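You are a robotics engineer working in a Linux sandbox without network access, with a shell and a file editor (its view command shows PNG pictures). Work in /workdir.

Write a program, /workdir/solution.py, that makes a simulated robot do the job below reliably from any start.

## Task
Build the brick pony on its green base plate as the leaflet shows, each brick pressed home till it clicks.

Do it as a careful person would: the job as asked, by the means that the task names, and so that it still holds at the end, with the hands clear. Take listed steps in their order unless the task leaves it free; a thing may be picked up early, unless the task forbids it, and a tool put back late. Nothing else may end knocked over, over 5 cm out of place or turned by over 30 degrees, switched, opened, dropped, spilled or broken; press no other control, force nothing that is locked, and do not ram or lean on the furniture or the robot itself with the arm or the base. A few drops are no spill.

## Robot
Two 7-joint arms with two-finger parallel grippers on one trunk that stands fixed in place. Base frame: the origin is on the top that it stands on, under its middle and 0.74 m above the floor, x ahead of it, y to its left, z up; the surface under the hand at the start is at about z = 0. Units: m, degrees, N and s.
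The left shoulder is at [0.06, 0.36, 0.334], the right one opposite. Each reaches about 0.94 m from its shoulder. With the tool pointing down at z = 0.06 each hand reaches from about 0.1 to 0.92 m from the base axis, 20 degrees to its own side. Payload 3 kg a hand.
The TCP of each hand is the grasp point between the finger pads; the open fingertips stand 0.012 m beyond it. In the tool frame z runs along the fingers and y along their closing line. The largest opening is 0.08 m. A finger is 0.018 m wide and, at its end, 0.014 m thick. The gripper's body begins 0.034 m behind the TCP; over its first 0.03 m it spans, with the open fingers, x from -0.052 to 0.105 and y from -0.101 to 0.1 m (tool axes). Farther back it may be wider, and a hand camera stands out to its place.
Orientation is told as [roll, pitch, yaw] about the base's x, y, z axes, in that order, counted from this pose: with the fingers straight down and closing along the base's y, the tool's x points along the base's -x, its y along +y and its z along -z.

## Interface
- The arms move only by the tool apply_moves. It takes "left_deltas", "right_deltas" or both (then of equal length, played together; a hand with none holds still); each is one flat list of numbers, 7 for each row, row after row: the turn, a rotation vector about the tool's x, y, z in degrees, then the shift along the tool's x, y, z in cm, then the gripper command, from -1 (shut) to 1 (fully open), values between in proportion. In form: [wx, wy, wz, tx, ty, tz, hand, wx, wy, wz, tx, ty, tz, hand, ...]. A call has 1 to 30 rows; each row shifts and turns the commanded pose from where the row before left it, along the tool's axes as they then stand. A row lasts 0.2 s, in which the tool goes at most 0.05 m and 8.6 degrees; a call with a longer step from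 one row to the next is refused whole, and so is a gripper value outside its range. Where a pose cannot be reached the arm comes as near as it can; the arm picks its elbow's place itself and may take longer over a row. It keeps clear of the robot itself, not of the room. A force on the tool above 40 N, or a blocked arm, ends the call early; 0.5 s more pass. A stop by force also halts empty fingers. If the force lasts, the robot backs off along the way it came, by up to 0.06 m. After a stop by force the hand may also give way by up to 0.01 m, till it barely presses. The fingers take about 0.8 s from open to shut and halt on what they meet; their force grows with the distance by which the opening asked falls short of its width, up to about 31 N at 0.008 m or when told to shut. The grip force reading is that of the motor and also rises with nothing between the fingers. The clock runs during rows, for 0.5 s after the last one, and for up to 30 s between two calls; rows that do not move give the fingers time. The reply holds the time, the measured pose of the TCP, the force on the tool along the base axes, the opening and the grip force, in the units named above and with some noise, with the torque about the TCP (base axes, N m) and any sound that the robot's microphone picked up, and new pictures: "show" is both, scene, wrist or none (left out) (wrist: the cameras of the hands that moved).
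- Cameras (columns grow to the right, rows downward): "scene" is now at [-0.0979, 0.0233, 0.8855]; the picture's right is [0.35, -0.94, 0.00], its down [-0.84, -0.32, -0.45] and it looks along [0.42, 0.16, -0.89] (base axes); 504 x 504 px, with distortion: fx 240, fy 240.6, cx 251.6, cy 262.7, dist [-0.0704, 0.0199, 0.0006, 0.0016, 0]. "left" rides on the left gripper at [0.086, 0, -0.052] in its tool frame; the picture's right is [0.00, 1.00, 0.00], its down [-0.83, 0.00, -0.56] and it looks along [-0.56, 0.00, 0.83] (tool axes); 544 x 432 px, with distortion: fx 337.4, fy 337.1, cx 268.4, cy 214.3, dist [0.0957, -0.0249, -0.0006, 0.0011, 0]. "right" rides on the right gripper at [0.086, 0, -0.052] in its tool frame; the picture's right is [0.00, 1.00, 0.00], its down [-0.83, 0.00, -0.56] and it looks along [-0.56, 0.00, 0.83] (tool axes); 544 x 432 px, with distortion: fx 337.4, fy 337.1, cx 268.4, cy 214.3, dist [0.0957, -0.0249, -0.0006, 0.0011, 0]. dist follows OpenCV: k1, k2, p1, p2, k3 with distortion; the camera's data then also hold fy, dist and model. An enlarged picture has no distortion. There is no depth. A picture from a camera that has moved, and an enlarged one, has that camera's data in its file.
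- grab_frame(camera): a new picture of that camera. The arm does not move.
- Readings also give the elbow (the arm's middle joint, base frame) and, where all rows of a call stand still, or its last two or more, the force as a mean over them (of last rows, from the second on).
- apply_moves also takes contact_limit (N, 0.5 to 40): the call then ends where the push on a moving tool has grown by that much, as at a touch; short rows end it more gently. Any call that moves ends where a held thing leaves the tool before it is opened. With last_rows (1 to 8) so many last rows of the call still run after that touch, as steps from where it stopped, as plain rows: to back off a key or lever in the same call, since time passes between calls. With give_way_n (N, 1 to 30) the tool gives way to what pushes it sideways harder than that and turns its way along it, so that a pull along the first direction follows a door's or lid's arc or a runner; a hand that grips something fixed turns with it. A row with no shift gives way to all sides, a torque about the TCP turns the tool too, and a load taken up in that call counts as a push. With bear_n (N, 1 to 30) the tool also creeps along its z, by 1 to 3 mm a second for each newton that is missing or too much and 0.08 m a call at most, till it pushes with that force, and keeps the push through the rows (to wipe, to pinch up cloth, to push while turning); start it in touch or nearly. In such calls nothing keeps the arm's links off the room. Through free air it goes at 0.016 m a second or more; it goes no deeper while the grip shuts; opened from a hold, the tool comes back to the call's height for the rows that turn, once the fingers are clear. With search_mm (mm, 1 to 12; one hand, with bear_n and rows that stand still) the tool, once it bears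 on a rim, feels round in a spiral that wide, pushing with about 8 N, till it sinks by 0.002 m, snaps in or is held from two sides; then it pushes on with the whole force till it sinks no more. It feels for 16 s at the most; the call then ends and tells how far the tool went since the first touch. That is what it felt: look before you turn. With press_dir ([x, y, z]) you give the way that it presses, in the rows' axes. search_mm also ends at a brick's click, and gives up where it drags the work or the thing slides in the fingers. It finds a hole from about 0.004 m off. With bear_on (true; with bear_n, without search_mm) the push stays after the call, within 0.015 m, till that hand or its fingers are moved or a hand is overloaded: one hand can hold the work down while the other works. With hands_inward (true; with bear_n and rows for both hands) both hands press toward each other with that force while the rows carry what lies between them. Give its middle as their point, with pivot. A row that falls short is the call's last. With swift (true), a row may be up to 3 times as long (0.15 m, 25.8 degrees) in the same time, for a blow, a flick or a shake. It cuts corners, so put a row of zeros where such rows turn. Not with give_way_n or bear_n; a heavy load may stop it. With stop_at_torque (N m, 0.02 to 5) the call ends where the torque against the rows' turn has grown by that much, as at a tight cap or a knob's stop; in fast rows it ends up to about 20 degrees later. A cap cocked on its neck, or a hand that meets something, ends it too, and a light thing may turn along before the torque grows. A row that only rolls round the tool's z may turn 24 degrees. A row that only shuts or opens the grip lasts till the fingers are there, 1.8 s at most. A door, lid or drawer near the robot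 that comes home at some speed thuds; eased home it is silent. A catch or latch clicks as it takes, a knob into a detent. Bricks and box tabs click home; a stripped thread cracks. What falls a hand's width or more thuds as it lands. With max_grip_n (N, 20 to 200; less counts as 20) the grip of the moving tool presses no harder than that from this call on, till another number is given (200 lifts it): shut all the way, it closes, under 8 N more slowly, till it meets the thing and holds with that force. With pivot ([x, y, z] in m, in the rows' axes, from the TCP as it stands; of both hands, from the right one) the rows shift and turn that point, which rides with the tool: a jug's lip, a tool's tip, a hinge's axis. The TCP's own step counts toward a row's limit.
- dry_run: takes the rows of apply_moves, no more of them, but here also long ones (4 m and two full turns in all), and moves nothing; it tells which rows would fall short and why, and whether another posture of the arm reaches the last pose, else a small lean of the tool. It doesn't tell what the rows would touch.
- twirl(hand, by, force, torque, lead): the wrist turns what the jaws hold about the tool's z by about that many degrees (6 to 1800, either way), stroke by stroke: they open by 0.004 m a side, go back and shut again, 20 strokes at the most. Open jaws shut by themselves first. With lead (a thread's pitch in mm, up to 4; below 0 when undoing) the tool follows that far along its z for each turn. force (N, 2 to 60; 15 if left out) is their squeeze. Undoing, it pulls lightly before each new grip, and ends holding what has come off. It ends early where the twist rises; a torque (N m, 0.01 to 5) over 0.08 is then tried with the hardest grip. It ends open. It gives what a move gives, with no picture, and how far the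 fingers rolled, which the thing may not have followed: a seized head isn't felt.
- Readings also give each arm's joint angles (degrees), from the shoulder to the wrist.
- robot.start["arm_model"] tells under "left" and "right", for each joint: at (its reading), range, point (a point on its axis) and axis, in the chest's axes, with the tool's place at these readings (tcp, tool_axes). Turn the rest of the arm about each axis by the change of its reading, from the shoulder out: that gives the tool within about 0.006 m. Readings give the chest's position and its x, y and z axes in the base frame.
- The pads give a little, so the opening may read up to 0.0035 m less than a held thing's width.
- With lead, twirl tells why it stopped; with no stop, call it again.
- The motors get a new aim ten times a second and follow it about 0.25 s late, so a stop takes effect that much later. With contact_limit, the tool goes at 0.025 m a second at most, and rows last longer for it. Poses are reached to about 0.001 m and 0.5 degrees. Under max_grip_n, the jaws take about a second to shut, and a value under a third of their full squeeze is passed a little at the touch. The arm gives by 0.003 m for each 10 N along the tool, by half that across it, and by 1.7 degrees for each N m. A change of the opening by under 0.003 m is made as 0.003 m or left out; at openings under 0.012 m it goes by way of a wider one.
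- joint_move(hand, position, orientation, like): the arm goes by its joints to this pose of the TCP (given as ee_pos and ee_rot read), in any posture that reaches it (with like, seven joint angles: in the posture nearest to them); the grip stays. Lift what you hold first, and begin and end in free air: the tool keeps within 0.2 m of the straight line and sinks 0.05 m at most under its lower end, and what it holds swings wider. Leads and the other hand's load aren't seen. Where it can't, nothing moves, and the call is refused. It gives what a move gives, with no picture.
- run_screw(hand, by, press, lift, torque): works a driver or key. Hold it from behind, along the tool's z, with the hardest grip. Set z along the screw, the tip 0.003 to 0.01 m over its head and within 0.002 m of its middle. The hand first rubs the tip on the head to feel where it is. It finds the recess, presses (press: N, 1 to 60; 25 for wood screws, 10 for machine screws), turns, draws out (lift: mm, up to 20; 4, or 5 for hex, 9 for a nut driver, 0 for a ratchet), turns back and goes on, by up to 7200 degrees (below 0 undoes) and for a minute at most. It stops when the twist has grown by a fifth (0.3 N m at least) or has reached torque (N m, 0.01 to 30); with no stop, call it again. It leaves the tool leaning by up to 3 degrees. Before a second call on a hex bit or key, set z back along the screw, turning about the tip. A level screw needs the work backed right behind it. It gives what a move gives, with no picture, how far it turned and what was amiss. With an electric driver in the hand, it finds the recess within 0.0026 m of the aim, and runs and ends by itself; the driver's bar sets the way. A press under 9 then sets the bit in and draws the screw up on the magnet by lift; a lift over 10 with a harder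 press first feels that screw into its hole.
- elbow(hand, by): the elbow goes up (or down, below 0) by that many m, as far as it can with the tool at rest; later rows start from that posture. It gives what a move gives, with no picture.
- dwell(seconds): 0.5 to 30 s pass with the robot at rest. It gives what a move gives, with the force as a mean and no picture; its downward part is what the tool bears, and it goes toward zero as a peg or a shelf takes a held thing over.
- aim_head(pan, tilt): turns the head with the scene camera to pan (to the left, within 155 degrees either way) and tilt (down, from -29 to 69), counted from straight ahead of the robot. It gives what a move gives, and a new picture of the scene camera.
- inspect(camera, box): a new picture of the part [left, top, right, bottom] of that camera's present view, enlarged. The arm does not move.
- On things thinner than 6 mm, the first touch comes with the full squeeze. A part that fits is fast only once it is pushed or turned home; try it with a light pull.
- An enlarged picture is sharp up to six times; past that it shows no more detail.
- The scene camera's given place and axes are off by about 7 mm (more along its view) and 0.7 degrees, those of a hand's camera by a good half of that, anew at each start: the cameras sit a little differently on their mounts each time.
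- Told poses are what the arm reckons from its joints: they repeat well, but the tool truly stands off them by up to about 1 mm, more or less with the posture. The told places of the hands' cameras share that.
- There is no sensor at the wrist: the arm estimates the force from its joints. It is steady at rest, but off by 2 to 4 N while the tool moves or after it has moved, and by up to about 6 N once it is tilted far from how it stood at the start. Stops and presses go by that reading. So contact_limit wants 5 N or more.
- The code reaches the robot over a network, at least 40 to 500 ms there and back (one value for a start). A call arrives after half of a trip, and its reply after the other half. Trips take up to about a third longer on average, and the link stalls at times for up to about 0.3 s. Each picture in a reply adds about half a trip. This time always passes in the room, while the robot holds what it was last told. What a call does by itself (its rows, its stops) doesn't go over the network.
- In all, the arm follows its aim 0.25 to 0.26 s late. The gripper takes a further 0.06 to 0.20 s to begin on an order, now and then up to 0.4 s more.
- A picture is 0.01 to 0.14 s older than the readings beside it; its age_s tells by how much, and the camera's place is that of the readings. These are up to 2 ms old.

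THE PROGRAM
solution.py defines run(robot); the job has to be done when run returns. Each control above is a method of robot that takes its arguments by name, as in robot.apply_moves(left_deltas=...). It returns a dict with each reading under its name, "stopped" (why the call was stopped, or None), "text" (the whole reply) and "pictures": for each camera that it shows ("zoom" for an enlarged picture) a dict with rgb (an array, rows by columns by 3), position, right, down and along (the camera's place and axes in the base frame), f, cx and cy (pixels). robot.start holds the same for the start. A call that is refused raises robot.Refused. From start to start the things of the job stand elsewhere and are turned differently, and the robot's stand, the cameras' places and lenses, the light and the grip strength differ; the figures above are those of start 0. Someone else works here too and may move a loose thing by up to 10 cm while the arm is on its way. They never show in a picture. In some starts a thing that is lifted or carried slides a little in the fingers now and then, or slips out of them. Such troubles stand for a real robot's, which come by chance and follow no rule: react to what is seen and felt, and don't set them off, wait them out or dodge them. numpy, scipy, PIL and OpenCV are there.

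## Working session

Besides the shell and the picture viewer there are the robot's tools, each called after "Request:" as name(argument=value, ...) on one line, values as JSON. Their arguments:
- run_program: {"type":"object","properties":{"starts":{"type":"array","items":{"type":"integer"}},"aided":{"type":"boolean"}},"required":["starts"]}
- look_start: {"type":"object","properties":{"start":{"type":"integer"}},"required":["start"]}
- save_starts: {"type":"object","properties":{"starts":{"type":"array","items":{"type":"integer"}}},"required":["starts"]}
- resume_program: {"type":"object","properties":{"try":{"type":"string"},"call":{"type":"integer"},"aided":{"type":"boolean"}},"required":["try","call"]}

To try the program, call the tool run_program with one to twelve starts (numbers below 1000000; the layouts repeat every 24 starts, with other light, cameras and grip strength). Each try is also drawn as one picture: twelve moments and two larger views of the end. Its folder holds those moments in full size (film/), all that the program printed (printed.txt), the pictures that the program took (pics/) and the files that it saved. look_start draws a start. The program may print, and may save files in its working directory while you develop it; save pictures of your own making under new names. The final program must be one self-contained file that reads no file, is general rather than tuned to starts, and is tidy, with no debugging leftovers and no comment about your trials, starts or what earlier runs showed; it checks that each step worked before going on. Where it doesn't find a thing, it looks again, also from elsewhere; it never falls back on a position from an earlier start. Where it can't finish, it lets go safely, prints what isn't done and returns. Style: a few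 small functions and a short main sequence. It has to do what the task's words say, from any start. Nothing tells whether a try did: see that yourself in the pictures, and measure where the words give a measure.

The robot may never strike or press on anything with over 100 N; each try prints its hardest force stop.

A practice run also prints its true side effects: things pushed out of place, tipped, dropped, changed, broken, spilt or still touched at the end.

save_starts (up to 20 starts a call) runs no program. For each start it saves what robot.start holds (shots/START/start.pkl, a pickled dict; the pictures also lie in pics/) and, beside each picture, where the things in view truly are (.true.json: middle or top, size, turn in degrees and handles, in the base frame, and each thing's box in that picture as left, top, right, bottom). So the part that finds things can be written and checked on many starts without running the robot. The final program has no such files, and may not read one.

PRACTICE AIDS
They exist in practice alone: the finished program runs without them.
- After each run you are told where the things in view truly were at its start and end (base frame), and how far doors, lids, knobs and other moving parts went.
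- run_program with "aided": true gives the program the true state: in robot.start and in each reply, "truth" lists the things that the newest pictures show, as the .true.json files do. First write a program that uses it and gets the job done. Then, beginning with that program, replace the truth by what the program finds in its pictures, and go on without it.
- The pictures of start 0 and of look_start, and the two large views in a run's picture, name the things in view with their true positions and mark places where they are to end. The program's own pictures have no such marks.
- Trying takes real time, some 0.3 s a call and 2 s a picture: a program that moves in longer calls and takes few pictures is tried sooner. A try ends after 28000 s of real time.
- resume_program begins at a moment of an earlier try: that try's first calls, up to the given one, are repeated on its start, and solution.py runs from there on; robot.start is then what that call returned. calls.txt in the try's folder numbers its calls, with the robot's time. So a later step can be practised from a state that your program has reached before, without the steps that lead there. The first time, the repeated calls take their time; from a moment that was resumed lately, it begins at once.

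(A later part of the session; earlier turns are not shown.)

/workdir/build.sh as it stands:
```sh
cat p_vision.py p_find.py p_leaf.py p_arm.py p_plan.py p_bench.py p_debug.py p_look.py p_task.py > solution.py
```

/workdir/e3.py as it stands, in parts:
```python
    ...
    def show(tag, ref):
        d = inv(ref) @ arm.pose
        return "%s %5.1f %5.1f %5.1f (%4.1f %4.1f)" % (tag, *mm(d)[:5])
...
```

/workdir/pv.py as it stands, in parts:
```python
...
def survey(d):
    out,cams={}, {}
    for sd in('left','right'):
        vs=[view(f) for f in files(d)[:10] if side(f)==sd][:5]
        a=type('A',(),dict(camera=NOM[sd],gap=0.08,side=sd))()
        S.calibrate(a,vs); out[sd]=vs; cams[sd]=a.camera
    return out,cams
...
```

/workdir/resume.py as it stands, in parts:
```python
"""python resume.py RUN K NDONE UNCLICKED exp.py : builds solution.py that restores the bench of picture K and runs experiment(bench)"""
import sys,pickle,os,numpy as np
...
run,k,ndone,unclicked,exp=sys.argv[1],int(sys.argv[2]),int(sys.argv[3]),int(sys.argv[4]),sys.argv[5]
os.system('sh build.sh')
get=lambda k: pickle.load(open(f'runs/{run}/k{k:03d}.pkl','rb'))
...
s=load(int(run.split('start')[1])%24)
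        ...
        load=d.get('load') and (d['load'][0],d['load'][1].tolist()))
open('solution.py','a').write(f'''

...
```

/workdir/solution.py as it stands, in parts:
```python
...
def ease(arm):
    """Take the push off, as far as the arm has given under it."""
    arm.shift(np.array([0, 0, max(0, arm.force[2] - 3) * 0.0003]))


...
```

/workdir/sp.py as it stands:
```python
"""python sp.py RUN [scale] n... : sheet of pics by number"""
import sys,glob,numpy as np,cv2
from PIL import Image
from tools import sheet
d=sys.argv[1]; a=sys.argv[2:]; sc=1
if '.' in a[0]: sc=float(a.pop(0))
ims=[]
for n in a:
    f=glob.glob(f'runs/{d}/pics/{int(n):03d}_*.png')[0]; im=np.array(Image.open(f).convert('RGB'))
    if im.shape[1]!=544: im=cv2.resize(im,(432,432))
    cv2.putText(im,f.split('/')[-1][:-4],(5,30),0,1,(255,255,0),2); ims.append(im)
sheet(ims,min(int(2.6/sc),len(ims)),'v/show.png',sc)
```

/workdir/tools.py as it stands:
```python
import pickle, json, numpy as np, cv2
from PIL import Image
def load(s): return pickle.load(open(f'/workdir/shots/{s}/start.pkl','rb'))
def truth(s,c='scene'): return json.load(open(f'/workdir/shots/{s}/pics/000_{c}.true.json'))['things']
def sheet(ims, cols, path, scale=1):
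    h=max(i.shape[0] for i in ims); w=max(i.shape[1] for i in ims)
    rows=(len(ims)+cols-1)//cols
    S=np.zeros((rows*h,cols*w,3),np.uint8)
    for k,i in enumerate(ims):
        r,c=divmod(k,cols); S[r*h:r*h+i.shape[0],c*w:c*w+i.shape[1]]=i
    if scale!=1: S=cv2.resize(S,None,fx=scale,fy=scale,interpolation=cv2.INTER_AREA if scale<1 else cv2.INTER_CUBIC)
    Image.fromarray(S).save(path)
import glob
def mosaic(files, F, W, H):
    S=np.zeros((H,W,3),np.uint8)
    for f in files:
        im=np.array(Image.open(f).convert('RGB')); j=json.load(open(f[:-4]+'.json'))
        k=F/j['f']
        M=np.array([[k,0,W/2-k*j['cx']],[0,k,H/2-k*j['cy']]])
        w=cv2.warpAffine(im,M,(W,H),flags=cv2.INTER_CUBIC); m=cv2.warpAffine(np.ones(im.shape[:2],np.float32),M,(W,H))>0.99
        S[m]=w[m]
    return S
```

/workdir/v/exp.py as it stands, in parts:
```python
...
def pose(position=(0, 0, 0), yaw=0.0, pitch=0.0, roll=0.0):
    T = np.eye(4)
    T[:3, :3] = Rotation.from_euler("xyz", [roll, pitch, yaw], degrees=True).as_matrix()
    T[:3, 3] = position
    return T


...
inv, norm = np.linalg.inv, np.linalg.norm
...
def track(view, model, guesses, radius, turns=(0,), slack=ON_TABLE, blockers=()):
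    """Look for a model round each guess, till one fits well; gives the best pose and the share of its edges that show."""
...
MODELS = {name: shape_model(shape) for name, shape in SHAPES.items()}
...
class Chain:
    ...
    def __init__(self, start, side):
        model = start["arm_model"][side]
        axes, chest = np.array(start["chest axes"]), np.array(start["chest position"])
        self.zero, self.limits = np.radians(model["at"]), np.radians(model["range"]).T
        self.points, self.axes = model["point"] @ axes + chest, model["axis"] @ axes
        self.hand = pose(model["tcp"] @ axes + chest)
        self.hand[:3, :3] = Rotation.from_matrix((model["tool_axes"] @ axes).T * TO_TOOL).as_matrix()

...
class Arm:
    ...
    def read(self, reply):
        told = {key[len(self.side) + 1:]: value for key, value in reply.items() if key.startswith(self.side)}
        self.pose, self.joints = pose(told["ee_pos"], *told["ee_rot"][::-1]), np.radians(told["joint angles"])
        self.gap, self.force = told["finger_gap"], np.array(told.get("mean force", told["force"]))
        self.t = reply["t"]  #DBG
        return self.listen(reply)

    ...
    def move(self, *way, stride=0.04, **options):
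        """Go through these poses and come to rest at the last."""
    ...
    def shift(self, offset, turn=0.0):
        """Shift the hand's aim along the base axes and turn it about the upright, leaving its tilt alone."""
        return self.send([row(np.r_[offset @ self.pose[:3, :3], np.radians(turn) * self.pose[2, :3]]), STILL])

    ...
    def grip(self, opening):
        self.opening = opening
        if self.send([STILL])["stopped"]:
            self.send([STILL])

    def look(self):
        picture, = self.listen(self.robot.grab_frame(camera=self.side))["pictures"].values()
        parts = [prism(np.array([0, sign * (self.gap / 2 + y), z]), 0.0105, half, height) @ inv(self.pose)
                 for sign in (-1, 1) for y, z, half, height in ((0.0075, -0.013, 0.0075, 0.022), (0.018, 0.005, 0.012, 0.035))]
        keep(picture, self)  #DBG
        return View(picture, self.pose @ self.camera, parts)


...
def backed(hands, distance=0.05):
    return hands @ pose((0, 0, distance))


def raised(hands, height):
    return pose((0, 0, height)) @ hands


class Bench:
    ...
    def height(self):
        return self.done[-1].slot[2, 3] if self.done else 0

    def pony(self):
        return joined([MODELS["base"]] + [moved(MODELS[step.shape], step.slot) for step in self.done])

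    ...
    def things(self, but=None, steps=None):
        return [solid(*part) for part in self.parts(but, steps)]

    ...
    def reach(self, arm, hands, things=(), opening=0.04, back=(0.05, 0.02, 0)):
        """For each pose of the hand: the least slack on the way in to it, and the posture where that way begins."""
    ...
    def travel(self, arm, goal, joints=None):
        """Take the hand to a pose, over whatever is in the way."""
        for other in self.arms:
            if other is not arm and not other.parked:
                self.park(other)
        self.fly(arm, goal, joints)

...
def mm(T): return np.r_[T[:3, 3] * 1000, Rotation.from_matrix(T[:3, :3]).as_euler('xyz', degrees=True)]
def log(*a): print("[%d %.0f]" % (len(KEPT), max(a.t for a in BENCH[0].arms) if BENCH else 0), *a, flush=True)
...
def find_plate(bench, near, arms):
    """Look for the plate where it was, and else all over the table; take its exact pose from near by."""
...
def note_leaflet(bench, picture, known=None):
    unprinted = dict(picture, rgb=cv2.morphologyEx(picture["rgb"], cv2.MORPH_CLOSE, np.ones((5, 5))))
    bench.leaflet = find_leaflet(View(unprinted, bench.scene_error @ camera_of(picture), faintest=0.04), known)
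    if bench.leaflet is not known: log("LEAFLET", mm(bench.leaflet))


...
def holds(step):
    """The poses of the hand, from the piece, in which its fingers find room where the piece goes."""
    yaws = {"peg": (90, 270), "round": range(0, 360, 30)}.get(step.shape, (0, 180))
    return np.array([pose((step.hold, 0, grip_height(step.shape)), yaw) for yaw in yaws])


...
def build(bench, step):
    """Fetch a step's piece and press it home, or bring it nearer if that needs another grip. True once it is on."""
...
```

```bash
cd /workdir && export OMP_NUM_THREADS=1 && cat > resume2.py <<'EOF'
"""python resume2.py RUN PIC NDONE x y yaw exp.py : like resume.py, for a run without pickles; prints the call of that zoom picture"""
import sys,os,glob,json,numpy as np
os.system('sh build.sh')
import pv,solution as S
from PIL import Image
from tools import load
run,pic,ndone,x,y,yaw,exp=sys.argv[1:]
_,cams=pv.survey(run)
zs=sorted(int(f.split('/')[-1].split('_')[0]) for f in glob.glob(f'runs/{run}/pics/*_zoom.png'))
print('call',[l for l in open(f'runs/{run}/calls.txt') if 'inspect' in l][zs.index(int(pic))])
f=f'runs/{run}/pics/{int(pic):03d}_zoom'; p=json.load(open(f+'.json')); p['rgb']=np.array(Image.open(f+'.png').convert('RGB'))
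b=type('B',(),dict(scene_error=np.eye(4)))(); S.note_leaflet(b,p)
st=dict(arm_model=load(int(run.split('start')[1])%24)['arm_model'],cams={k:v.tolist() for k,v in cams.items()},plate=S.pose((float(x),float(y),0),float(yaw)).tolist(),leaflet=b.leaflet.tolist(),loose=[])
src=open('resume.py').read(); body=src[src.index("open('solution.py','a')"):]
ndone=int(ndone); unclicked=0; exec(body)
EOF
cat > x6.py <<'EOF'
def experiment(bench):
    find_plate(bench, bench.plate[:3, 3], bench.arms)
    for step in [s for s in bench.done if s.slot[2, 3] == bench.height()]:
        hands = bench.plate @ step.slot @ holds(step)
        _, arm, hand, joints = max(((sl - 0.01 * arm.parked, arm, h, j) for arm in bench.arms for h, sl, j in zip(hands, *bench.reach(arm, hands, back=(0.035, 0)))), key=lambda w: w[0])
        arm.opening = 0.044
        bench.travel(arm, backed(hand, 0.035), joints)
        arm.move(hand, contact_limit=8); arm.grip(0); arm.look()
        log("gripped", step.colour, step.shape, arm.gap, arm.force)
        for _ in range(12):
            arm.shift(np.array([0, 0, 0.001])); log("up", mm(inv(hand) @ arm.pose)[2], arm.force)
        view = arm.look()
        for name, model in (("plate", MODELS["base"]), ("all", bench.pony())):
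            T, shown = track(view, model, [bench.plate @ pose((-0.08, 0, 0), 0, -a) @ pose((0.08, 0, 0)) for a in (0, 2, 4, 5, 6, 7)] + [raised(bench.plate, z) for z in (0.008, 0.012)], 0.008, (-1, 0, 1), np.ones(6), bench.things()[1:] if name == "plate" else ())
            log("lifted", name, T is not None and mm(inv(bench.plate) @ T), shown)
        arm.shift(np.array([0, 0, -0.012])); arm.shift(np.array([0, 0, -0.002])); log("down", arm.force, dict(bench.sounds))
        ease(arm); arm.grip(0.044); arm.move(raised(arm.pose, 0.04), stride=0.02)
        find_plate(bench, bench.plate[:3, 3], bench.arms)
    print("." * 2400)
EOF
python resume2.py 040_start105 643 16 0.3 -0.115 -1 x6.py
```

```text
call 590 1112.6 s inspect
```

Request:
resume_program(try="040_start105", call=590)

```text
start 105: the program ran to its end; ended at 1218 s after 56 calls; force stops 0; side effects: none; picture: runs/041_start105/film.png
truly, at the start (base frame, m): green base plate middle [0.303, -0.113, 0.005], turned -180.0 degrees; orange round brick middle [0.437, -0.08, 0.012], turned 155.0 degrees; red round brick middle [0.461, 0.188, 0.012], turned -93.0 degrees; brown two-by-two brick middle [0.191, 0.07, 0.012], turned -124.0 degrees; brown two-by-two brick middle [0.262, 0.108, 0.012], turned -150.0 degrees; white two-by-two brick middle [0.08, -0.107, 0.012], turned 59.0 degrees; white two-by-two brick middle [0.294, -0.257, 0.012], turned -123.0 degrees; white two-by-six brick middle [0.353, -0.478, 0.012], turned -1.0 degrees; white two-by-three brick middle [0.108, -0.039, 0.012], turned 16.0 degrees; blue two-by-two brick middle [0.438, -0.243, 0.012], turned 152.0 degrees; white two-by-two brick middle [0.479, -0.143, 0.012], turned 24.0 degrees; pink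 two-by-two sloped brick middle [0.218, 0.224, 0.012], turned -153.0 degrees; yellow two-by-two building tile middle [0.226, -0.231, 0.003], turned 37.0 degrees; white two-by-two brick middle [0.395, 0.178, 0.012], turned -110.0 degrees; white two-by-three brick middle [0.331, 0.036, 0.012], turned 72.0 degrees; pink two-by-two sloped brick middle [0.131, 0.16, 0.012], turned 143.0 degrees
truly, at the end (base frame, m): green base plate middle [0.301, -0.116, 0.005], turned 179.0 degrees; orange round brick middle [0.364, -0.149, 0.018], turned 179.0 degrees; red round brick middle [0.237, -0.083, 0.018], turned -91.0 degrees; brown two-by-two brick middle [0.269, -0.116, 0.018], turned 179.0 degrees; brown two-by-two brick middle [0.333, -0.117, 0.018], turned 179.0 degrees; white two-by-two brick middle [0.333, -0.117, 0.095], turned -91.0 degrees; white two-by-two brick middle [0.333, -0.117, 0.076], turned -91.0 degrees; white two-by-six brick middle [0.301, -0.116, 0.057], turned -1.0 degrees; white two-by-three brick middle [0.341, -0.117, 0.114], turned 179.0 degrees; blue two-by-two brick middle [0.301, -0.116, 0.076], turned 179.0 degrees; white two-by-two brick middle [0.269, -0.116, 0.037], turned -1.0 degrees; pink two-by-two sloped brick middle [0.317, -0.117, 0.133], turned 179.0 degrees; yellow two-by-two building tile middle [0.301, -0.116, 0.087], turned 179.0 degrees; white two-by-two brick middle [0.333, -0.117, 0.037], turned 179.0 degrees; white two-by-three brick middle [0.261, -0.115, 0.076], turned -1.0 degrees; pink two-by-two sloped brick middle [0.237, -0.115, 0.095], turned 179.0 degrees
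late seen [ 300.35 -116.74    0.37   -0.16    0.26   -1.22] 0.7324681989789296 0.43278588291036574
.............................................................................................................................................................................................................................................................................................................................................................................................................................................................................................................................................................................................................................................................................................................................................................................................................................................................................................................................................................................................................................................................................................................................................................................................................................................................................................................................................................................................................................................................................................................................................................................................................................................................................................................................................................................................................................................................................................................................................................................................................................................................................................................................................................................................................................................................................................................................................................................................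...................................................................................................
```

```bash
cd /workdir && sed 's/\.\.\.\.*//; s/^\[[0-9 ]*\] *//; s/  */ /g; s/\(\.[0-9][0-9]\)[0-9]*/\1/g' runs/041_start105/printed.txt | cut -c1-100; python - <<'EOF'
import pickle
from tools import sheet
sheet([pickle.load(open(f'runs/041_start105/k{k:03d}.pkl','rb'))['picture']['rgb'] for k in (2,3,5,6)],4,'v/show.png',0.65)
EOF
```

```text
plate seen [ 300.19 -115.69 0.29 -0.24 0.23 -1.09] 0.72 0.43
gripped white 1x2 0.03 [-0.26 1.09 0.9 ]
up 0.40 [-0.5 1.2 1.1]
up 1.70 [ 0.6 0.6 -0.8]
up 2.70 [ 0.8 0.3 -0.5]
up 3.89 [ 1.2 0.5 -0.8]
up 4.89 [ 0.5 0.6 -1.3]
up 5.20 [ 0.3 1.1 -1.2]
up 6.39 [ 1.4 1.7 -1.7]
up 7.69 [ 0.6 1.6 -1.5]
up 8.69 [ 0.4 1.6 -2.1]
up 9.89 [ 0.7 1.8 -1.2]
up 10.80 [ 0.9 2.7 -0.8]
up 11.30 [ 1.8 2.7 -1.4]
lifted plate [ 1.14 -0.01 11.29 -0.72 -0.47 -0.42] 0.69
lifted all [ 0.93 0.04 11.83 -0.07 -0.12 -0.33] 0.77
down [1.5 0.6 4. ] {'click': 16, 'pop': 0}
plate seen [ 300.55 -116.45 0.33 -0.19 0.27 -1.36] 0.72 0.44
gripped pink slope 0.03 [1.49 0.07 0.68]
up 1.00 [ 1. -0.6 -0.6]
up 1.50 [ 0.7 -0.6 -0.6]
up 2.70 [ 1.1 -0.1 -1.5]
up 3.70 [ 0.9 0. -1.6]
up 5.09 [ 1. -0.1 -0.6]
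up 5.59 [ 1.2 0.4 -0.7]
up 7.30 [ 1.4 0.5 -1.1]
up 7.69 [ 1.5 0.3 -1. ]
up 8.80 [2. 0.5 0. ]
up 9.30 [ 2. 1. -0.4]
up 11.09 [ 2.3 1.7 -0.3]
up 11.6 [ 2.7 1.6 -1. ]
lifted plate [ 3.96 0.9 10.33 -0.53 -1.78 0.05] 0.69
lifted all [ 3.69 0.96 10.92 0.02 -1.03 0.15] 0.71
down [0.3 2.3 5.8] {'click': 16, 'pop': 0}
plate seen [ 300.35 -116.74 0.37 -0.16 0.26 -1.22] 0.73 0.43
```

View /workdir/v/show.png

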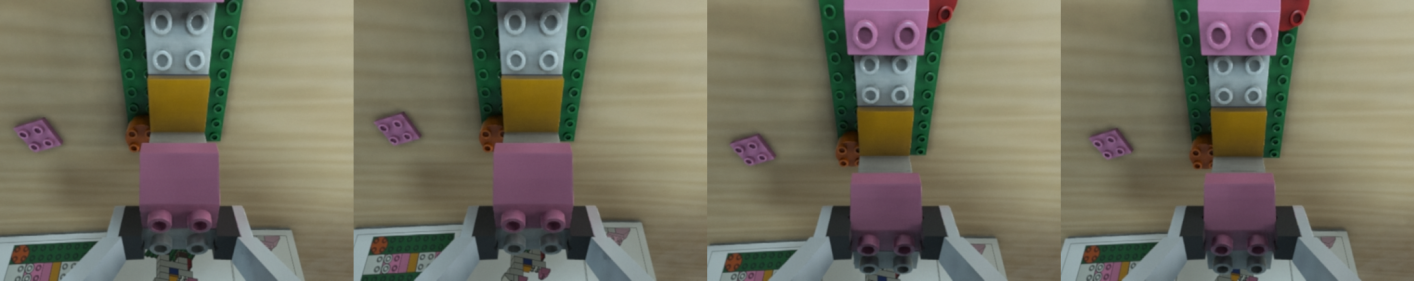

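```bash
cd /workdir; python clean.py v/clean.py; sh build.sh; tail -5 solution.py
```

```text
undefined []
unused []
unused attrs set()
1728 lines; longest 132 ; over 140: 0
            if arm.load:
                set_down(bench, arm)
            if not arm.parked:
                bench.park(arm)
    print("done", len(bench.done), bench.unclicked(), "." * 2350)  #DBG
```

Request:
run_program(starts=[108,109,110,111,112,113,114,115,116,117,118,119])

```text
start 108: the program ran to its end; ended at 1592 s after 789 calls; force stops 0; side effects: none; picture: runs/042_start108/film.png
truly, at the start (base frame, m): green base plate middle [0.214, 0.324, 0.005], turned -100.0 degrees; orange round brick middle [0.168, 0.11, 0.012], turned -65.0 degrees; red round brick middle [0.366, 0.166, 0.012], turned -22.0 degrees; brown two-by-two brick middle [0.312, 0.346, 0.012], turned 21.0 degrees; brown two-by-two brick middle [0.329, 0.405, 0.012], turned 95.0 degrees; white two-by-two brick middle [0.332, -0.171, 0.012], turned 56.0 degrees; white two-by-two brick middle [0.171, -0.018, 0.012], turned 10.0 degrees; white two-by-six brick middle [0.095, -0.184, 0.012], turned 84.0 degrees; white two-by-three brick middle [0.43, 0.338, 0.012], turned -62.0 degrees; blue two-by-two brick middle [0.276, 0.202, 0.012], turned -72.0 degrees; white two-by-two brick middle [0.272, 0.46, 0.012], turned 33.0 degrees; pink two-by-two sloped brick middle [0.479, 0.44, 0.012], turned 121.0 degrees; yellow two-by-two building tile middle [0.112, -0.061, 0.003], turned -40.0 degrees; white two-by-two brick middle [0.35, 0.482, 0.012], turned -45.0 degrees; white two-by-three brick middle [0.356, 0.583, 0.012], turned -142.0 degrees; pink two-by-two sloped brick middle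 [0.286, 0.566, 0.012], turned 166.0 degrees
truly, at the end (base frame, m): green base plate middle [0.372, 0.224, 0.005], turned -104.0 degrees; orange round brick middle [0.418, 0.279, 0.018], turned -104.0 degrees; red round brick middle [0.325, 0.17, 0.018], turned -104.0 degrees; brown two-by-two brick middle [0.364, 0.193, 0.018], turned 167.0 degrees; brown two-by-two brick middle [0.379, 0.255, 0.018], turned 76.0 degrees; white two-by-two brick middle [0.364, 0.193, 0.037], turned 166.0 degrees; white two-by-two brick middle [0.379, 0.255, 0.037], turned 76.0 degrees; white two-by-six brick middle [0.372, 0.224, 0.057], turned 76.0 degrees; white two-by-three brick middle [0.362, 0.185, 0.076], turned -104.0 degrees; blue two-by-two brick middle [0.371, 0.224, 0.076], turned -104.0 degrees; white two-by-two brick middle [0.379, 0.255, 0.095], turned -14.0 degrees; pink two-by-two sloped brick middle [0.356, 0.162, 0.095], turned -103.0 degrees; yellow two-by-two building tile middle [0.371, 0.224, 0.086], turned -13.0 degrees; white two-by-two brick middle [0.379, 0.255, 0.076], turned -104.0 degrees; white two-by-three brick middle [0.381, 0.263, 0.114], turned 76.0 degrees; pink two-by-two sloped brick middle [0.375, 0.24, 0.133], turned -104.0 degrees
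341114755 0.4117113472565006
[124 1592] elbow 0.032 [-33.5 -45.8 -33.5] [-56.1 -38.9 -15.8] [-75.15 -37.36   0.01] [ 0.05  0.19 -0.1 ] 1.4
done 20 0 ...........................................................................................................................................................................................................................................................................................................................................................................................................................................................................................................................................................................................................................................................................................................................................................................................................................................................................................................................................................................................................................................................................................................................................................................................................................................................................................................................................................................................................................................................................................................................................................................................................................................................................................................................................................................................................................................................................................................................................................................................................................................................................................................................................................................................................................................................................................................................................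...................................................................................................

start 109: the program ran to its end; ended at 1658 s after 809 calls; force stops 0; side effects: none; picture: runs/042_start109/film.png
truly, at the start (base frame, m): green base plate middle [0.411, -0.062, 0.005], turned -46.0 degrees; orange round brick middle [0.362, 0.267, 0.012], turned -21.0 degrees; red round brick middle [0.148, 0.176, 0.012], turned 162.0 degrees; brown two-by-two brick middle [0.509, 0.331, 0.012], turned 163.0 degrees; brown two-by-two brick middle [0.283, 0.379, 0.012], turned 120.0 degrees; white two-by-two brick middle [0.243, 0.04, 0.012], turned -158.0 degrees; white two-by-two brick middle [0.45, -0.32, 0.012], turned 33.0 degrees; white two-by-six brick middle [0.118, -0.187, 0.012], turned -42.0 degrees; blue two-by-two brick middle [0.259, -0.394, 0.012], turned -39.0 degrees; white two-by-two brick middle [0.373, 0.094, 0.012], turned 8.0 degrees; pink two-by-two sloped brick middle [0.34, 0.191, 0.012], turned 143.0 degrees; yellow two-by-two building tile middle [0.275, -0.044, 0.003], turned -107.0 degrees; white two-by-two brick middle [0.209, 0.114, 0.012], turned 164.0 degrees; white two-by-three brick middle [0.147, 0.066, 0.012], turned -180.0 degrees; pink two-by-two sloped brick middle [0.189, 0.285, 0.012], turned 165.0 degrees; white one-by-two brick middle [0.3, 0.13, 0.012], turned -101.0 degrees
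truly, at the end (base frame, m): green base plate middle [0.414, -0.066, 0.005], turned -44.0 degrees; orange round brick middle [0.391, 0.001, 0.018], turned -44.0 degrees; red round brick middle [0.438, -0.134, 0.018], turned 136.0 degrees; brown two-by-two brick middle [0.437, -0.089, 0.018], turned 136.0 degrees; brown two-by-two brick middle [0.391, -0.044, 0.018], turned 46.0 degrees; white two-by-two brick middle [0.437, -0.089, 0.037], turned -134.0 degrees; white two-by-two brick middle [0.391, -0.044, 0.095], turned 46.0 degrees; white two-by-six brick middle [0.414, -0.066, 0.057], turned -44.0 degrees; white two-by-three brick middle [0.386, -0.038, 0.114], turned 136.0 degrees; blue two-by-two brick middle [0.414, -0.066, 0.076], turned -134.0 degrees; white two-by-two brick middle [0.391, -0.044, 0.037], turned -44.0 degrees; pink two-by-two sloped brick middle [0.46, -0.111, 0.095], turned -45.0 degrees; yellow two-by-two building tile middle [0.414, -0.066, 0.086], turned -134.0 degrees; white two-by-two brick middle [0.391, -0.044, 0.076], turned 136.0 degrees; white two-by-three brick middle [0.443, -0.094, 0.076], turned -44.0 degrees; pink two-by-two sloped brick middle [0.403, -0.055, 0.133], turned -44.0 degrees
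00573186 0.42845983589742376
[142 1657] elbow 0.019 [-42.  -42.7 -27.3] [-58.1 -38.8 -14.3] [-75.19 -37.31  -0.01] [ 0.12  0.07 -0.2 ] 1.5
done 20 0 ...........................................................................................................................................................................................................................................................................................................................................................................................................................................................................................................................................................................................................................................................................................................................................................................................................................................................................................................................................................................................................................................................................................................................................................................................................................................................................................................................................................................................................................................................................................................................................................................................................................................................................................................................................................................................................................................................................................................................................................................................................................................................................................................................................................................................................................................................................................................................................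...................................................................................................

start 110: the program ran to its end; ended at 1347 s after 814 calls; force stops 0; side effects: none; picture: runs/042_start110/film.png
truly, at the start (base frame, m): green base plate middle [0.411, -0.222, 0.005], turned -83.0 degrees; orange round brick middle [0.466, 0.057, 0.012], turned 126.0 degrees; red round brick middle [0.447, 0.241, 0.012], turned 18.0 degrees; brown two-by-two brick middle [0.291, 0.18, 0.012], turned -125.0 degrees; brown two-by-two brick middle [0.319, 0.296, 0.012], turned -156.0 degrees; white two-by-two brick middle [0.307, -0.305, 0.012], turned -105.0 degrees; white two-by-two brick middle [0.264, -0.129, 0.012], turned -155.0 degrees; white two-by-six brick middle [0.303, 0.017, 0.012], turned 36.0 degrees; white two-by-three brick middle [0.481, 0.144, 0.012], turned -74.0 degrees; blue two-by-two brick middle [0.301, -0.436, 0.012], turned -49.0 degrees; white two-by-two brick middle [0.183, 0.155, 0.012], turned 1.0 degrees; pink two-by-two sloped brick middle [0.361, 0.158, 0.012], turned 37.0 degrees; yellow two-by-two building tile middle [0.444, -0.07, 0.003], turned -104.0 degrees; white two-by-two brick middle [0.375, 0.4, 0.012], turned -75.0 degrees; white two-by-three brick middle [0.208, 0.086, 0.012], turned 131.0 degrees; pink two-by-two sloped brick middle [0.215, 0.35, 0.012], turned -107.0 degrees
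truly, at the end (base frame, m): green base plate middle [0.411, -0.216, 0.005], turned -81.0 degrees; orange round brick middle [0.432, -0.147, 0.018], turned 99.0 degrees; red round brick middle [0.389, -0.284, 0.018], turned 9.0 degrees; brown two-by-two brick middle [0.405, -0.184, 0.018], turned 99.0 degrees; white two-by-six brick middle [0.411, -0.215, 0.057], turned -81.0 degrees; white two-by-three brick middle [0.404, -0.176, 0.114], turned -81.0 degrees; white two-by-two brick middle [0.405, -0.184, 0.037], turned 9.0 degrees; pink two-by-two sloped brick middle [0.421, -0.279, 0.095], turned -81.0 degrees; yellow two-by-two building tile middle [0.411, -0.215, 0.087], turned -171.0 degrees; white two-by-three brick middle [0.417, -0.255, 0.076], turned 99.0 degrees; pink two-by-two sloped brick middle [0.408, -0.2, 0.133], turned -81.0 degrees; white one-by-two brick middle [0.404, -0.176, 0.133], turned 9.0 degrees; white two-by-two sloped brick middle [0.4, -0.152, 0.133], turned 99.0 degrees; pink two-by-two building plate middle [0.406, -0.184, 0.146], turned -81.0 degrees; white round brick middle [0.396, -0.177, 0.159], turned -130.0 degrees
269720498 0.4260599620974172
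[129 1347] elbow 0.082 [-15.4 -57.4 -45.2] [-59.2 -38.5 -13.5] [-75.21 -37.33  -0.01] [ 0.28  0.65 -0.2 ] 1.8
done 20 0 ........................................................................................................................................................................................................................................................................................................................................................................................................................................................................................................................................................................................................................................................................................................................................................................................................................................................................................................................................................................................................................................................................................................................................................................................................................................................................................................................................................................................................................................................................................................................................................................................................................................................................................................................................................................................................................................................................................................................................................................................................................................................................................................................................................................................................................................................................................................................................................................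......................................................................

start 111: the program ran to its end; ended at 1485 s after 710 calls; force stops 1, the hardest at 40 N; side effects: none; picture: runs/042_start111/film.png
truly, at the start (base frame, m): green base plate middle [0.185, -0.197, 0.005], turned 22.0 degrees; orange round brick middle [0.435, -0.141, 0.012], turned -66.0 degrees; red round brick middle [0.324, 0.261, 0.012], turned 104.0 degrees; brown two-by-two brick middle [0.519, 0.119, 0.012], turned -9.0 degrees; brown two-by-two brick middle [0.208, 0.194, 0.012], turned -115.0 degrees; white two-by-two brick middle [0.404, -0.368, 0.012], turned -22.0 degrees; white two-by-two brick middle [0.344, -0.197, 0.012], turned -8.0 degrees; white two-by-six brick middle [0.35, -0.348, 0.012], turned 92.0 degrees; white two-by-three brick middle [0.268, 0.123, 0.012], turned 131.0 degrees; blue two-by-two brick middle [0.403, -0.256, 0.012], turned -22.0 degrees; white two-by-two brick middle [0.261, 0.006, 0.012], turned -123.0 degrees; pink two-by-two sloped brick middle [0.311, 0.192, 0.012], turned -87.0 degrees; yellow two-by-two building tile middle [0.276, -0.343, 0.003], turned 175.0 degrees; white two-by-two brick middle [0.143, 0.209, 0.012], turned -104.0 degrees; white two-by-three brick middle [0.329, -0.122, 0.012], turned 35.0 degrees; pink two-by-two sloped brick middle [0.41, -0.048, 0.012], turned -118.0 degrees
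truly, at the end (base frame, m): green base plate middle [0.259, -0.039, 0.005], turned 20.0 degrees; orange round brick middle [0.33, -0.047, 0.018], turned -70.0 degrees; red round brick middle [0.188, -0.031, 0.018], turned 110.0 degrees; brown two-by-two brick middle [0.289, -0.028, 0.018], turned -70.0 degrees; brown two-by-two brick middle [0.228, -0.05, 0.018], turned -70.0 degrees; white two-by-two brick middle [0.228, -0.05, 0.037], turned 20.0 degrees; white two-by-two brick middle [0.289, -0.028, 0.076], turned 20.0 degrees; white two-by-six brick middle [0.259, -0.039, 0.057], turned 20.0 degrees; white two-by-three brick middle [0.296, -0.026, 0.114], turned -160.0 degrees; blue two-by-two brick middle [0.259, -0.039, 0.076], turned 20.0 degrees; pink two-by-two sloped brick middle [0.273, -0.034, 0.133], turned -160.0 degrees; yellow two-by-two building tile middle [0.259, -0.039, 0.087], turned 110.0 degrees; white two-by-two brick middle [0.289, -0.028, 0.095], turned -70.0 degrees; white two-by-three brick middle [0.221, -0.053, 0.076], turned 20.0 degrees; pink two-by-two sloped brick middle [0.198, -0.061, 0.095], turned -160.0 degrees; white two-by-two sloped brick middle [0.318, -0.018, 0.134], turned 20.0 degrees
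933362908 0.4132669155607501
[115 1484] elbow 0.028 [-35.  -44.8 -32.5] [-57.4 -38.5 -14.7] [-75.12 -37.32   0.01] [ 0.08 -0.29  0.  ] 1.5
done 20 0 ...........................................................................................................................................................................................................................................................................................................................................................................................................................................................................................................................................................................................................................................................................................................................................................................................................................................................................................................................................................................................................................................................................................................................................................................................................................................................................................................................................................................................................................................................................................................................................................................................................................................................................................................................................................................................................................................................................................................................................................................................................................................................................................................................................................................................................................................................................................................................................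...................................................................................................

start 112: the program ran to its end; ended at 1617 s after 791 calls; force stops 0; side effects: none; picture: runs/042_start112/film.png
truly, at the start (base frame, m): green base plate middle [0.314, -0.114, 0.005], turned -82.0 degrees; orange round brick middle [0.47, -0.204, 0.012], turned 34.0 degrees; red round brick middle [0.26, 0.098, 0.012], turned -68.0 degrees; brown two-by-two brick middle [0.214, 0.226, 0.012], turned -159.0 degrees; brown two-by-two brick middle [0.191, 0.149, 0.012], turned -52.0 degrees; white two-by-two brick middle [0.327, -0.471, 0.012], turned -123.0 degrees; white two-by-two brick middle [0.312, -0.302, 0.012], turned 111.0 degrees; white two-by-six brick middle [0.158, -0.149, 0.012], turned -30.0 degrees; white two-by-three brick middle [0.422, -0.082, 0.012], turned 31.0 degrees; blue two-by-two brick middle [0.381, -0.281, 0.012], turned -48.0 degrees; white two-by-two brick middle [0.396, 0.228, 0.012], turned 64.0 degrees; pink two-by-two sloped brick middle [0.442, 0.051, 0.012], turned -116.0 degrees; yellow two-by-two building tile middle [0.491, -0.548, 0.003], turned -159.0 degrees; white two-by-two brick middle [0.274, 0.288, 0.012], turned 135.0 degrees; white two-by-three brick middle [0.281, 0.016, 0.012], turned 112.0 degrees; pink two-by-two sloped brick middle [0.402, 0.115, 0.012], turned -5.0 degrees
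truly, at the end (base frame, m): green base plate middle [0.312, -0.117, 0.005], turned -83.0 degrees; orange round brick middle [0.336, -0.05, 0.018], turned 7.0 degrees; red round brick middle [0.288, -0.185, 0.018], turned -83.0 degrees; brown two-by-two brick middle [0.308, -0.085, 0.018], turned 97.0 degrees; brown two-by-two brick middle [0.316, -0.149, 0.018], turned -83.0 degrees; white two-by-two brick middle [0.308, -0.085, 0.037], turned 7.0 degrees; white two-by-two brick middle [0.308, -0.085, 0.076], turned 97.0 degrees; white two-by-six brick middle [0.312, -0.117, 0.057], turned -83.0 degrees; white two-by-three brick middle [0.307, -0.078, 0.114], turned -83.0 degrees; blue two-by-two brick middle [0.312, -0.117, 0.076], turned -83.0 degrees; white two-by-two brick middle [0.316, -0.149, 0.037], turned 7.0 degrees; pink two-by-two sloped brick middle [0.31, -0.102, 0.133], turned -83.0 degrees; yellow two-by-two building tile middle [0.312, -0.117, 0.086], turned -83.0 degrees; white two-by-two brick middle [0.308, -0.086, 0.095], turned -83.0 degrees; white two-by-three brick middle [0.317, -0.157, 0.076], turned 97.0 degrees; pink two-by-two sloped brick middle [0.32, -0.181, 0.095], turned -83.0 degrees
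2. -40. 144. -31.  81.  29.]
[139 1617] elbow 0.056 [-23.1 -51.7 -40.7] [-58.3 -38.7 -14.2] [-75.11 -37.32   0.01] [ 0.15 -0.17 -0.1 ] 1.8
done 20 0 ...........................................................................................................................................................................................................................................................................................................................................................................................................................................................................................................................................................................................................................................................................................................................................................................................................................................................................................................................................................................................................................................................................................................................................................................................................................................................................................................................................................................................................................................................................................................................................................................................................................................................................................................................................................................................................................................................................................................................................................................................................................................................................................................................................................................................................................................................................................................................................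...................................................................................................

start 113: the program ran to its end; ended at 1408 s after 758 calls; force stops 0; side effects: none; picture: runs/042_start113/film.png
truly, at the start (base frame, m): green base plate middle [0.285, -0.188, 0.005], turned 83.0 degrees; orange round brick middle [0.29, 0.198, 0.012], turned 151.0 degrees; red round brick middle [0.33, 0.004, 0.012], turned -155.0 degrees; brown two-by-two brick middle [0.223, 0.07, 0.012], turned 36.0 degrees; brown two-by-two brick middle [0.367, 0.17, 0.012], turned -104.0 degrees; white two-by-two brick middle [0.364, -0.416, 0.012], turned 4.0 degrees; white two-by-two brick middle [0.168, -0.297, 0.012], turned -15.0 degrees; white two-by-three brick middle [0.303, 0.066, 0.012], turned -99.0 degrees; white two-by-two brick middle [0.161, -0.066, 0.012], turned -103.0 degrees; pink two-by-two sloped brick middle [0.436, 0.298, 0.012], turned 32.0 degrees; yellow two-by-two building tile middle [0.465, -0.112, 0.003], turned 129.0 degrees; white two-by-two brick middle [0.318, 0.387, 0.012], turned 164.0 degrees; white two-by-three brick middle [0.419, -0.031, 0.012], turned -96.0 degrees; pink two-by-two sloped brick middle [0.153, 0.118, 0.012], turned -163.0 degrees; white one-by-two brick middle [0.14, -0.195, 0.012], turned 119.0 degrees; white two-by-two sloped brick middle [0.334, -0.355, 0.012], turned 158.0 degrees
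truly, at the end (base frame, m): green base plate middle [0.384, -0.119, 0.005], turned 82.0 degrees; orange round brick middle [0.425, -0.06, 0.018], turned 82.0 degrees; red round brick middle [0.343, -0.178, 0.018], turned 172.0 degrees; brown two-by-two brick middle [0.389, -0.087, 0.018], turned -98.0 degrees; white two-by-two brick middle [0.389, -0.087, 0.037], turned 172.0 degrees; white two-by-two brick middle [0.389, -0.087, 0.095], turned 82.0 degrees; white two-by-six brick middle [0.384, -0.119, 0.057], turned -98.0 degrees; white two-by-three brick middle [0.378, -0.158, 0.076], turned -98.0 degrees; pink two-by-two sloped brick middle [0.375, -0.182, 0.095], turned -98.0 degrees; yellow two-by-two building tile middle [0.384, -0.119, 0.087], turned 172.0 degrees; white two-by-two brick middle [0.389, -0.087, 0.076], turned 82.0 degrees; white two-by-three brick middle [0.39, -0.079, 0.114], turned -98.0 degrees; pink two-by-two sloped brick middle [0.387, -0.103, 0.133], turned -98.0 degrees; white one-by-two brick middle [0.39, -0.079, 0.133], turned 172.0 degrees; white two-by-two sloped brick middle [0.393, -0.055, 0.133], turned 82.0 degrees; pink two-by-two building plate middle [0.389, -0.087, 0.146], turned -8.0 degrees
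082674729 0.4480699225498165
[120 1408] elbow 0.100 [-10.5 -61.2 -47.4] [-56.3 -38.8 -15.9] [-75.2  -37.33   0.  ] [ 0.1  -0.03 -0.2 ] 1.8
done 20 0 ...........................................................................................................................................................................................................................................................................................................................................................................................................................................................................................................................................................................................................................................................................................................................................................................................................................................................................................................................................................................................................................................................................................................................................................................................................................................................................................................................................................................................................................................................................................................................................................................................................................................................................................................................................................................................................................................................................................................................................................................................................................................................................................................................................................................................................................................................................................................................................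...................................................................................................

start 114: the program ran to its end; ended at 1398 s after 737 calls; force stops 0; side effects: none; picture: runs/042_start114/film.png
truly, at the start (base frame, m): green base plate middle [0.411, -0.345, 0.005], turned -95.0 degrees; orange round brick middle [0.324, 0.004, 0.012], turned 69.0 degrees; red round brick middle [0.157, -0.093, 0.012], turned -45.0 degrees; brown two-by-two brick middle [0.457, 0.142, 0.012], turned 37.0 degrees; brown two-by-two brick middle [0.27, 0.185, 0.012], turned -154.0 degrees; white two-by-two brick middle [0.211, -0.18, 0.012], turned 46.0 degrees; white two-by-two brick middle [0.09, -0.183, 0.012], turned 120.0 degrees; white two-by-six brick middle [0.275, -0.384, 0.012], turned -28.0 degrees; white two-by-three brick middle [0.113, 0.119, 0.012], turned -140.0 degrees; blue two-by-two brick middle [0.245, -0.248, 0.012], turned -40.0 degrees; white two-by-two brick middle [0.351, 0.144, 0.012], turned 103.0 degrees; pink two-by-two sloped brick middle [0.306, -0.082, 0.012], turned -132.0 degrees; white two-by-two brick middle [0.416, 0.074, 0.012], turned -131.0 degrees; white two-by-three brick middle [0.395, -0.156, 0.012], turned -171.0 degrees; pink two-by-two sloped brick middle [0.211, 0.336, 0.012], turned 98.0 degrees; white one-by-two brick middle [0.183, 0.055, 0.012], turned -57.0 degrees
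truly, at the end (base frame, m): green base plate middle [0.419, -0.187, 0.005], turned -96.0 degrees; orange round brick middle [0.457, -0.126, 0.018], turned 84.0 degrees; red round brick middle [0.381, -0.247, 0.018], turned -6.0 degrees; brown two-by-two brick middle [0.416, -0.219, 0.018], turned -6.0 degrees; brown two-by-two brick middle [0.422, -0.155, 0.018], turned 174.0 degrees; white two-by-two brick middle [0.422, -0.155, 0.076], turned 84.0 degrees; white two-by-two brick middle [0.422, -0.155, 0.095], turned 174.0 degrees; white two-by-six brick middle [0.419, -0.187, 0.057], turned 84.0 degrees; white two-by-three brick middle [0.423, -0.147, 0.114], turned -96.0 degrees; blue two-by-two brick middle [0.419, -0.187, 0.076], turned 174.0 degrees; white two-by-two brick middle [0.422, -0.155, 0.037], turned 84.0 degrees; pink two-by-two sloped brick middle [0.413, -0.251, 0.095], turned -96.0 degrees; yellow two-by-two building tile middle [0.419, -0.187, 0.087], turned 174.0 degrees; white two-by-two brick middle [0.416, -0.218, 0.037], turned 174.0 degrees; white two-by-three brick middle [0.415, -0.227, 0.076], turned 84.0 degrees; pink two-by-two sloped brick middle [0.421, -0.17, 0.134], turned -96.0 degrees
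90699998 0.43628004233377116
[121 1398] elbow 0.026 [-38.2 -44.4 -30.4] [-57.2 -39.2 -15.2] [-75.21 -37.37  -0.  ] [ 0.03  0.1  -0.3 ] 1.3
done 20 0 ...........................................................................................................................................................................................................................................................................................................................................................................................................................................................................................................................................................................................................................................................................................................................................................................................................................................................................................................................................................................................................................................................................................................................................................................................................................................................................................................................................................................................................................................................................................................................................................................................................................................................................................................................................................................................................................................................................................................................................................................................................................................................................................................................................................................................................................................................................................................................................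...................................................................................................

start 115: the program ran to its end; ended at 1795 s after 838 calls; force stops 0; side effects: none; picture: runs/042_start115/film.png
truly, at the start (base frame, m): green base plate middle [0.299, -0.103, 0.005], turned -90.0 degrees; orange round brick middle [0.457, 0.101, 0.012], turned 178.0 degrees; red round brick middle [0.459, -0.121, 0.012], turned -166.0 degrees; brown two-by-two brick middle [0.471, 0.259, 0.012], turned -98.0 degrees; brown two-by-two brick middle [0.353, 0.146, 0.012], turned -10.0 degrees; white two-by-two brick middle [0.265, -0.503, 0.012], turned -139.0 degrees; white two-by-two brick middle [0.444, -0.264, 0.012], turned -159.0 degrees; white two-by-six brick middle [0.265, -0.241, 0.012], turned -140.0 degrees; white two-by-three brick middle [0.279, 0.25, 0.012], turned 142.0 degrees; blue two-by-two brick middle [0.213, -0.109, 0.012], turned 141.0 degrees; white two-by-two brick middle [0.391, -0.182, 0.012], turned -143.0 degrees; pink two-by-two sloped brick middle [0.08, 0.099, 0.012], turned 170.0 degrees; yellow two-by-two building tile middle [0.121, -0.071, 0.003], turned -163.0 degrees; white two-by-two brick middle [0.176, 0.156, 0.012], turned -49.0 degrees; white two-by-three brick middle [0.408, 0.016, 0.012], turned 179.0 degrees; pink two-by-two sloped brick middle [0.309, 0.052, 0.012], turned 13.0 degrees
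truly, at the end (base frame, m): green base plate middle [0.303, -0.107, 0.005], turned -90.0 degrees; orange round brick middle [0.335, -0.043, 0.018], turned 90.0 degrees; red round brick middle [0.271, -0.171, 0.018], turned 180.0 degrees; brown two-by-two brick middle [0.303, -0.139, 0.018], turned 180.0 degrees; brown two-by-two brick middle [0.303, -0.075, 0.018], turned 0.0 degrees; white two-by-two brick middle [0.304, -0.075, 0.095], turned 0.0 degrees; white two-by-two brick middle [0.304, -0.075, 0.037], turned 180.0 degrees; white two-by-six brick middle [0.304, -0.107, 0.057], turned -90.0 degrees; white two-by-three brick middle [0.304, -0.067, 0.114], turned 90.0 degrees; blue two-by-two brick middle [0.304, -0.107, 0.076], turned 90.0 degrees; white two-by-two brick middle [0.303, -0.139, 0.037], turned -180.0 degrees; pink two-by-two sloped brick middle [0.304, -0.091, 0.133], turned -90.0 degrees; yellow two-by-two building tile middle [0.304, -0.107, 0.086], turned -180.0 degrees; white two-by-two brick middle [0.304, -0.075, 0.076], turned -90.0 degrees; white two-by-three brick middle [0.304, -0.147, 0.076], turned 90.0 degrees; pink two-by-two sloped brick middle [0.304, -0.171, 0.095], turned -90.0 degrees
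551468358556 0.3827262300841578
[152 1795] elbow 0.076 [-16.9 -56.1 -44.4] [-57.4 -38.8 -15.1] [-75.16 -37.35  -0.  ] [0.17 0.26 0.  ] 2.0
done 20 0 ...........................................................................................................................................................................................................................................................................................................................................................................................................................................................................................................................................................................................................................................................................................................................................................................................................................................................................................................................................................................................................................................................................................................................................................................................................................................................................................................................................................................................................................................................................................................................................................................................................................................................................................................................................................................................................................................................................................................................................................................................................................................................................................................................................................................................................................................................................................................................................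...................................................................................................

start 116: the program ran to its end; ended at 762 s after 342 calls; force stops 0; side effects: none; picture: runs/042_start116/film.png
truly, at the start (base frame, m): green base plate middle [0.296, -0.01, 0.005], turned 114.0 degrees; orange round brick middle [0.41, -0.141, 0.012], turned -18.0 degrees; red round brick middle [0.585, 0.221, 0.012], turned 155.0 degrees; brown two-by-two brick middle [0.314, 0.28, 0.012], turned 45.0 degrees; brown two-by-two brick middle [0.294, 0.386, 0.012], turned 6.0 degrees; white two-by-two brick middle [0.216, -0.185, 0.012], turned -61.0 degrees; white two-by-two brick middle [0.218, -0.476, 0.012], turned 57.0 degrees; white two-by-six brick middle [0.383, -0.428, 0.012], turned -51.0 degrees; white two-by-three brick middle [0.147, 0.057, 0.012], turned -145.0 degrees; blue two-by-two brick middle [0.295, -0.357, 0.012], turned 62.0 degrees; white two-by-two brick middle [0.394, 0.184, 0.012], turned 47.0 degrees; yellow two-by-two building tile middle [0.225, -0.295, 0.003], turned 83.0 degrees; white two-by-two brick middle [0.174, 0.251, 0.012], turned 120.0 degrees; white two-by-three brick middle [0.542, 0.168, 0.012], turned -1.0 degrees; pink two-by-two sloped brick middle [0.164, 0.127, 0.012], turned -66.0 degrees; white one-by-two brick middle [0.266, 0.209, 0.012], turned 12.0 degrees
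truly, at the end (base frame, m): green base plate middle [0.299, -0.012, 0.005], turned 113.0 degrees; orange round brick middle [0.303, 0.06, 0.018], turned 23.0 degrees; red round brick middle [0.294, -0.083, 0.018], turned 113.0 degrees; brown two-by-two brick middle [0.367, 0.16, 0.017], turned 125.0 degrees; brown two-by-two brick middle [0.311, -0.041, 0.018], turned -67.0 degrees; white two-by-two brick middle [0.216, -0.185, 0.012], turned -61.0 degrees; white two-by-six brick middle [0.383, -0.428, 0.012], turned -51.0 degrees; white two-by-three brick middle [0.147, 0.057, 0.012], turned -145.0 degrees; blue two-by-two brick middle [0.295, -0.357, 0.012], turned 62.0 degrees; white two-by-two brick middle [0.387, 0.196, 0.012], turned 19.0 degrees; pink two-by-two sloped brick middle [0.185, 0.42, 0.012], turned 79.0 degrees; yellow two-by-two building tile middle [0.225, -0.295, 0.003], turned 83.0 degrees; white two-by-two brick middle [0.174, 0.251, 0.012], turned 120.0 degrees; white two-by-three brick middle [0.542, 0.168, 0.012], turned -1.0 degrees; pink two-by-two sloped brick middle [0.164, 0.127, 0.012], turned -66.0 degrees; white one-by-two brick middle [0.266, 0.209, 0.012], turned 12.0 degrees
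 -4.59] 0.09
[83 750] TROUBLE the brown piece is not where it was
Not done: the last 17 pieces, because the brown piece is not where it was
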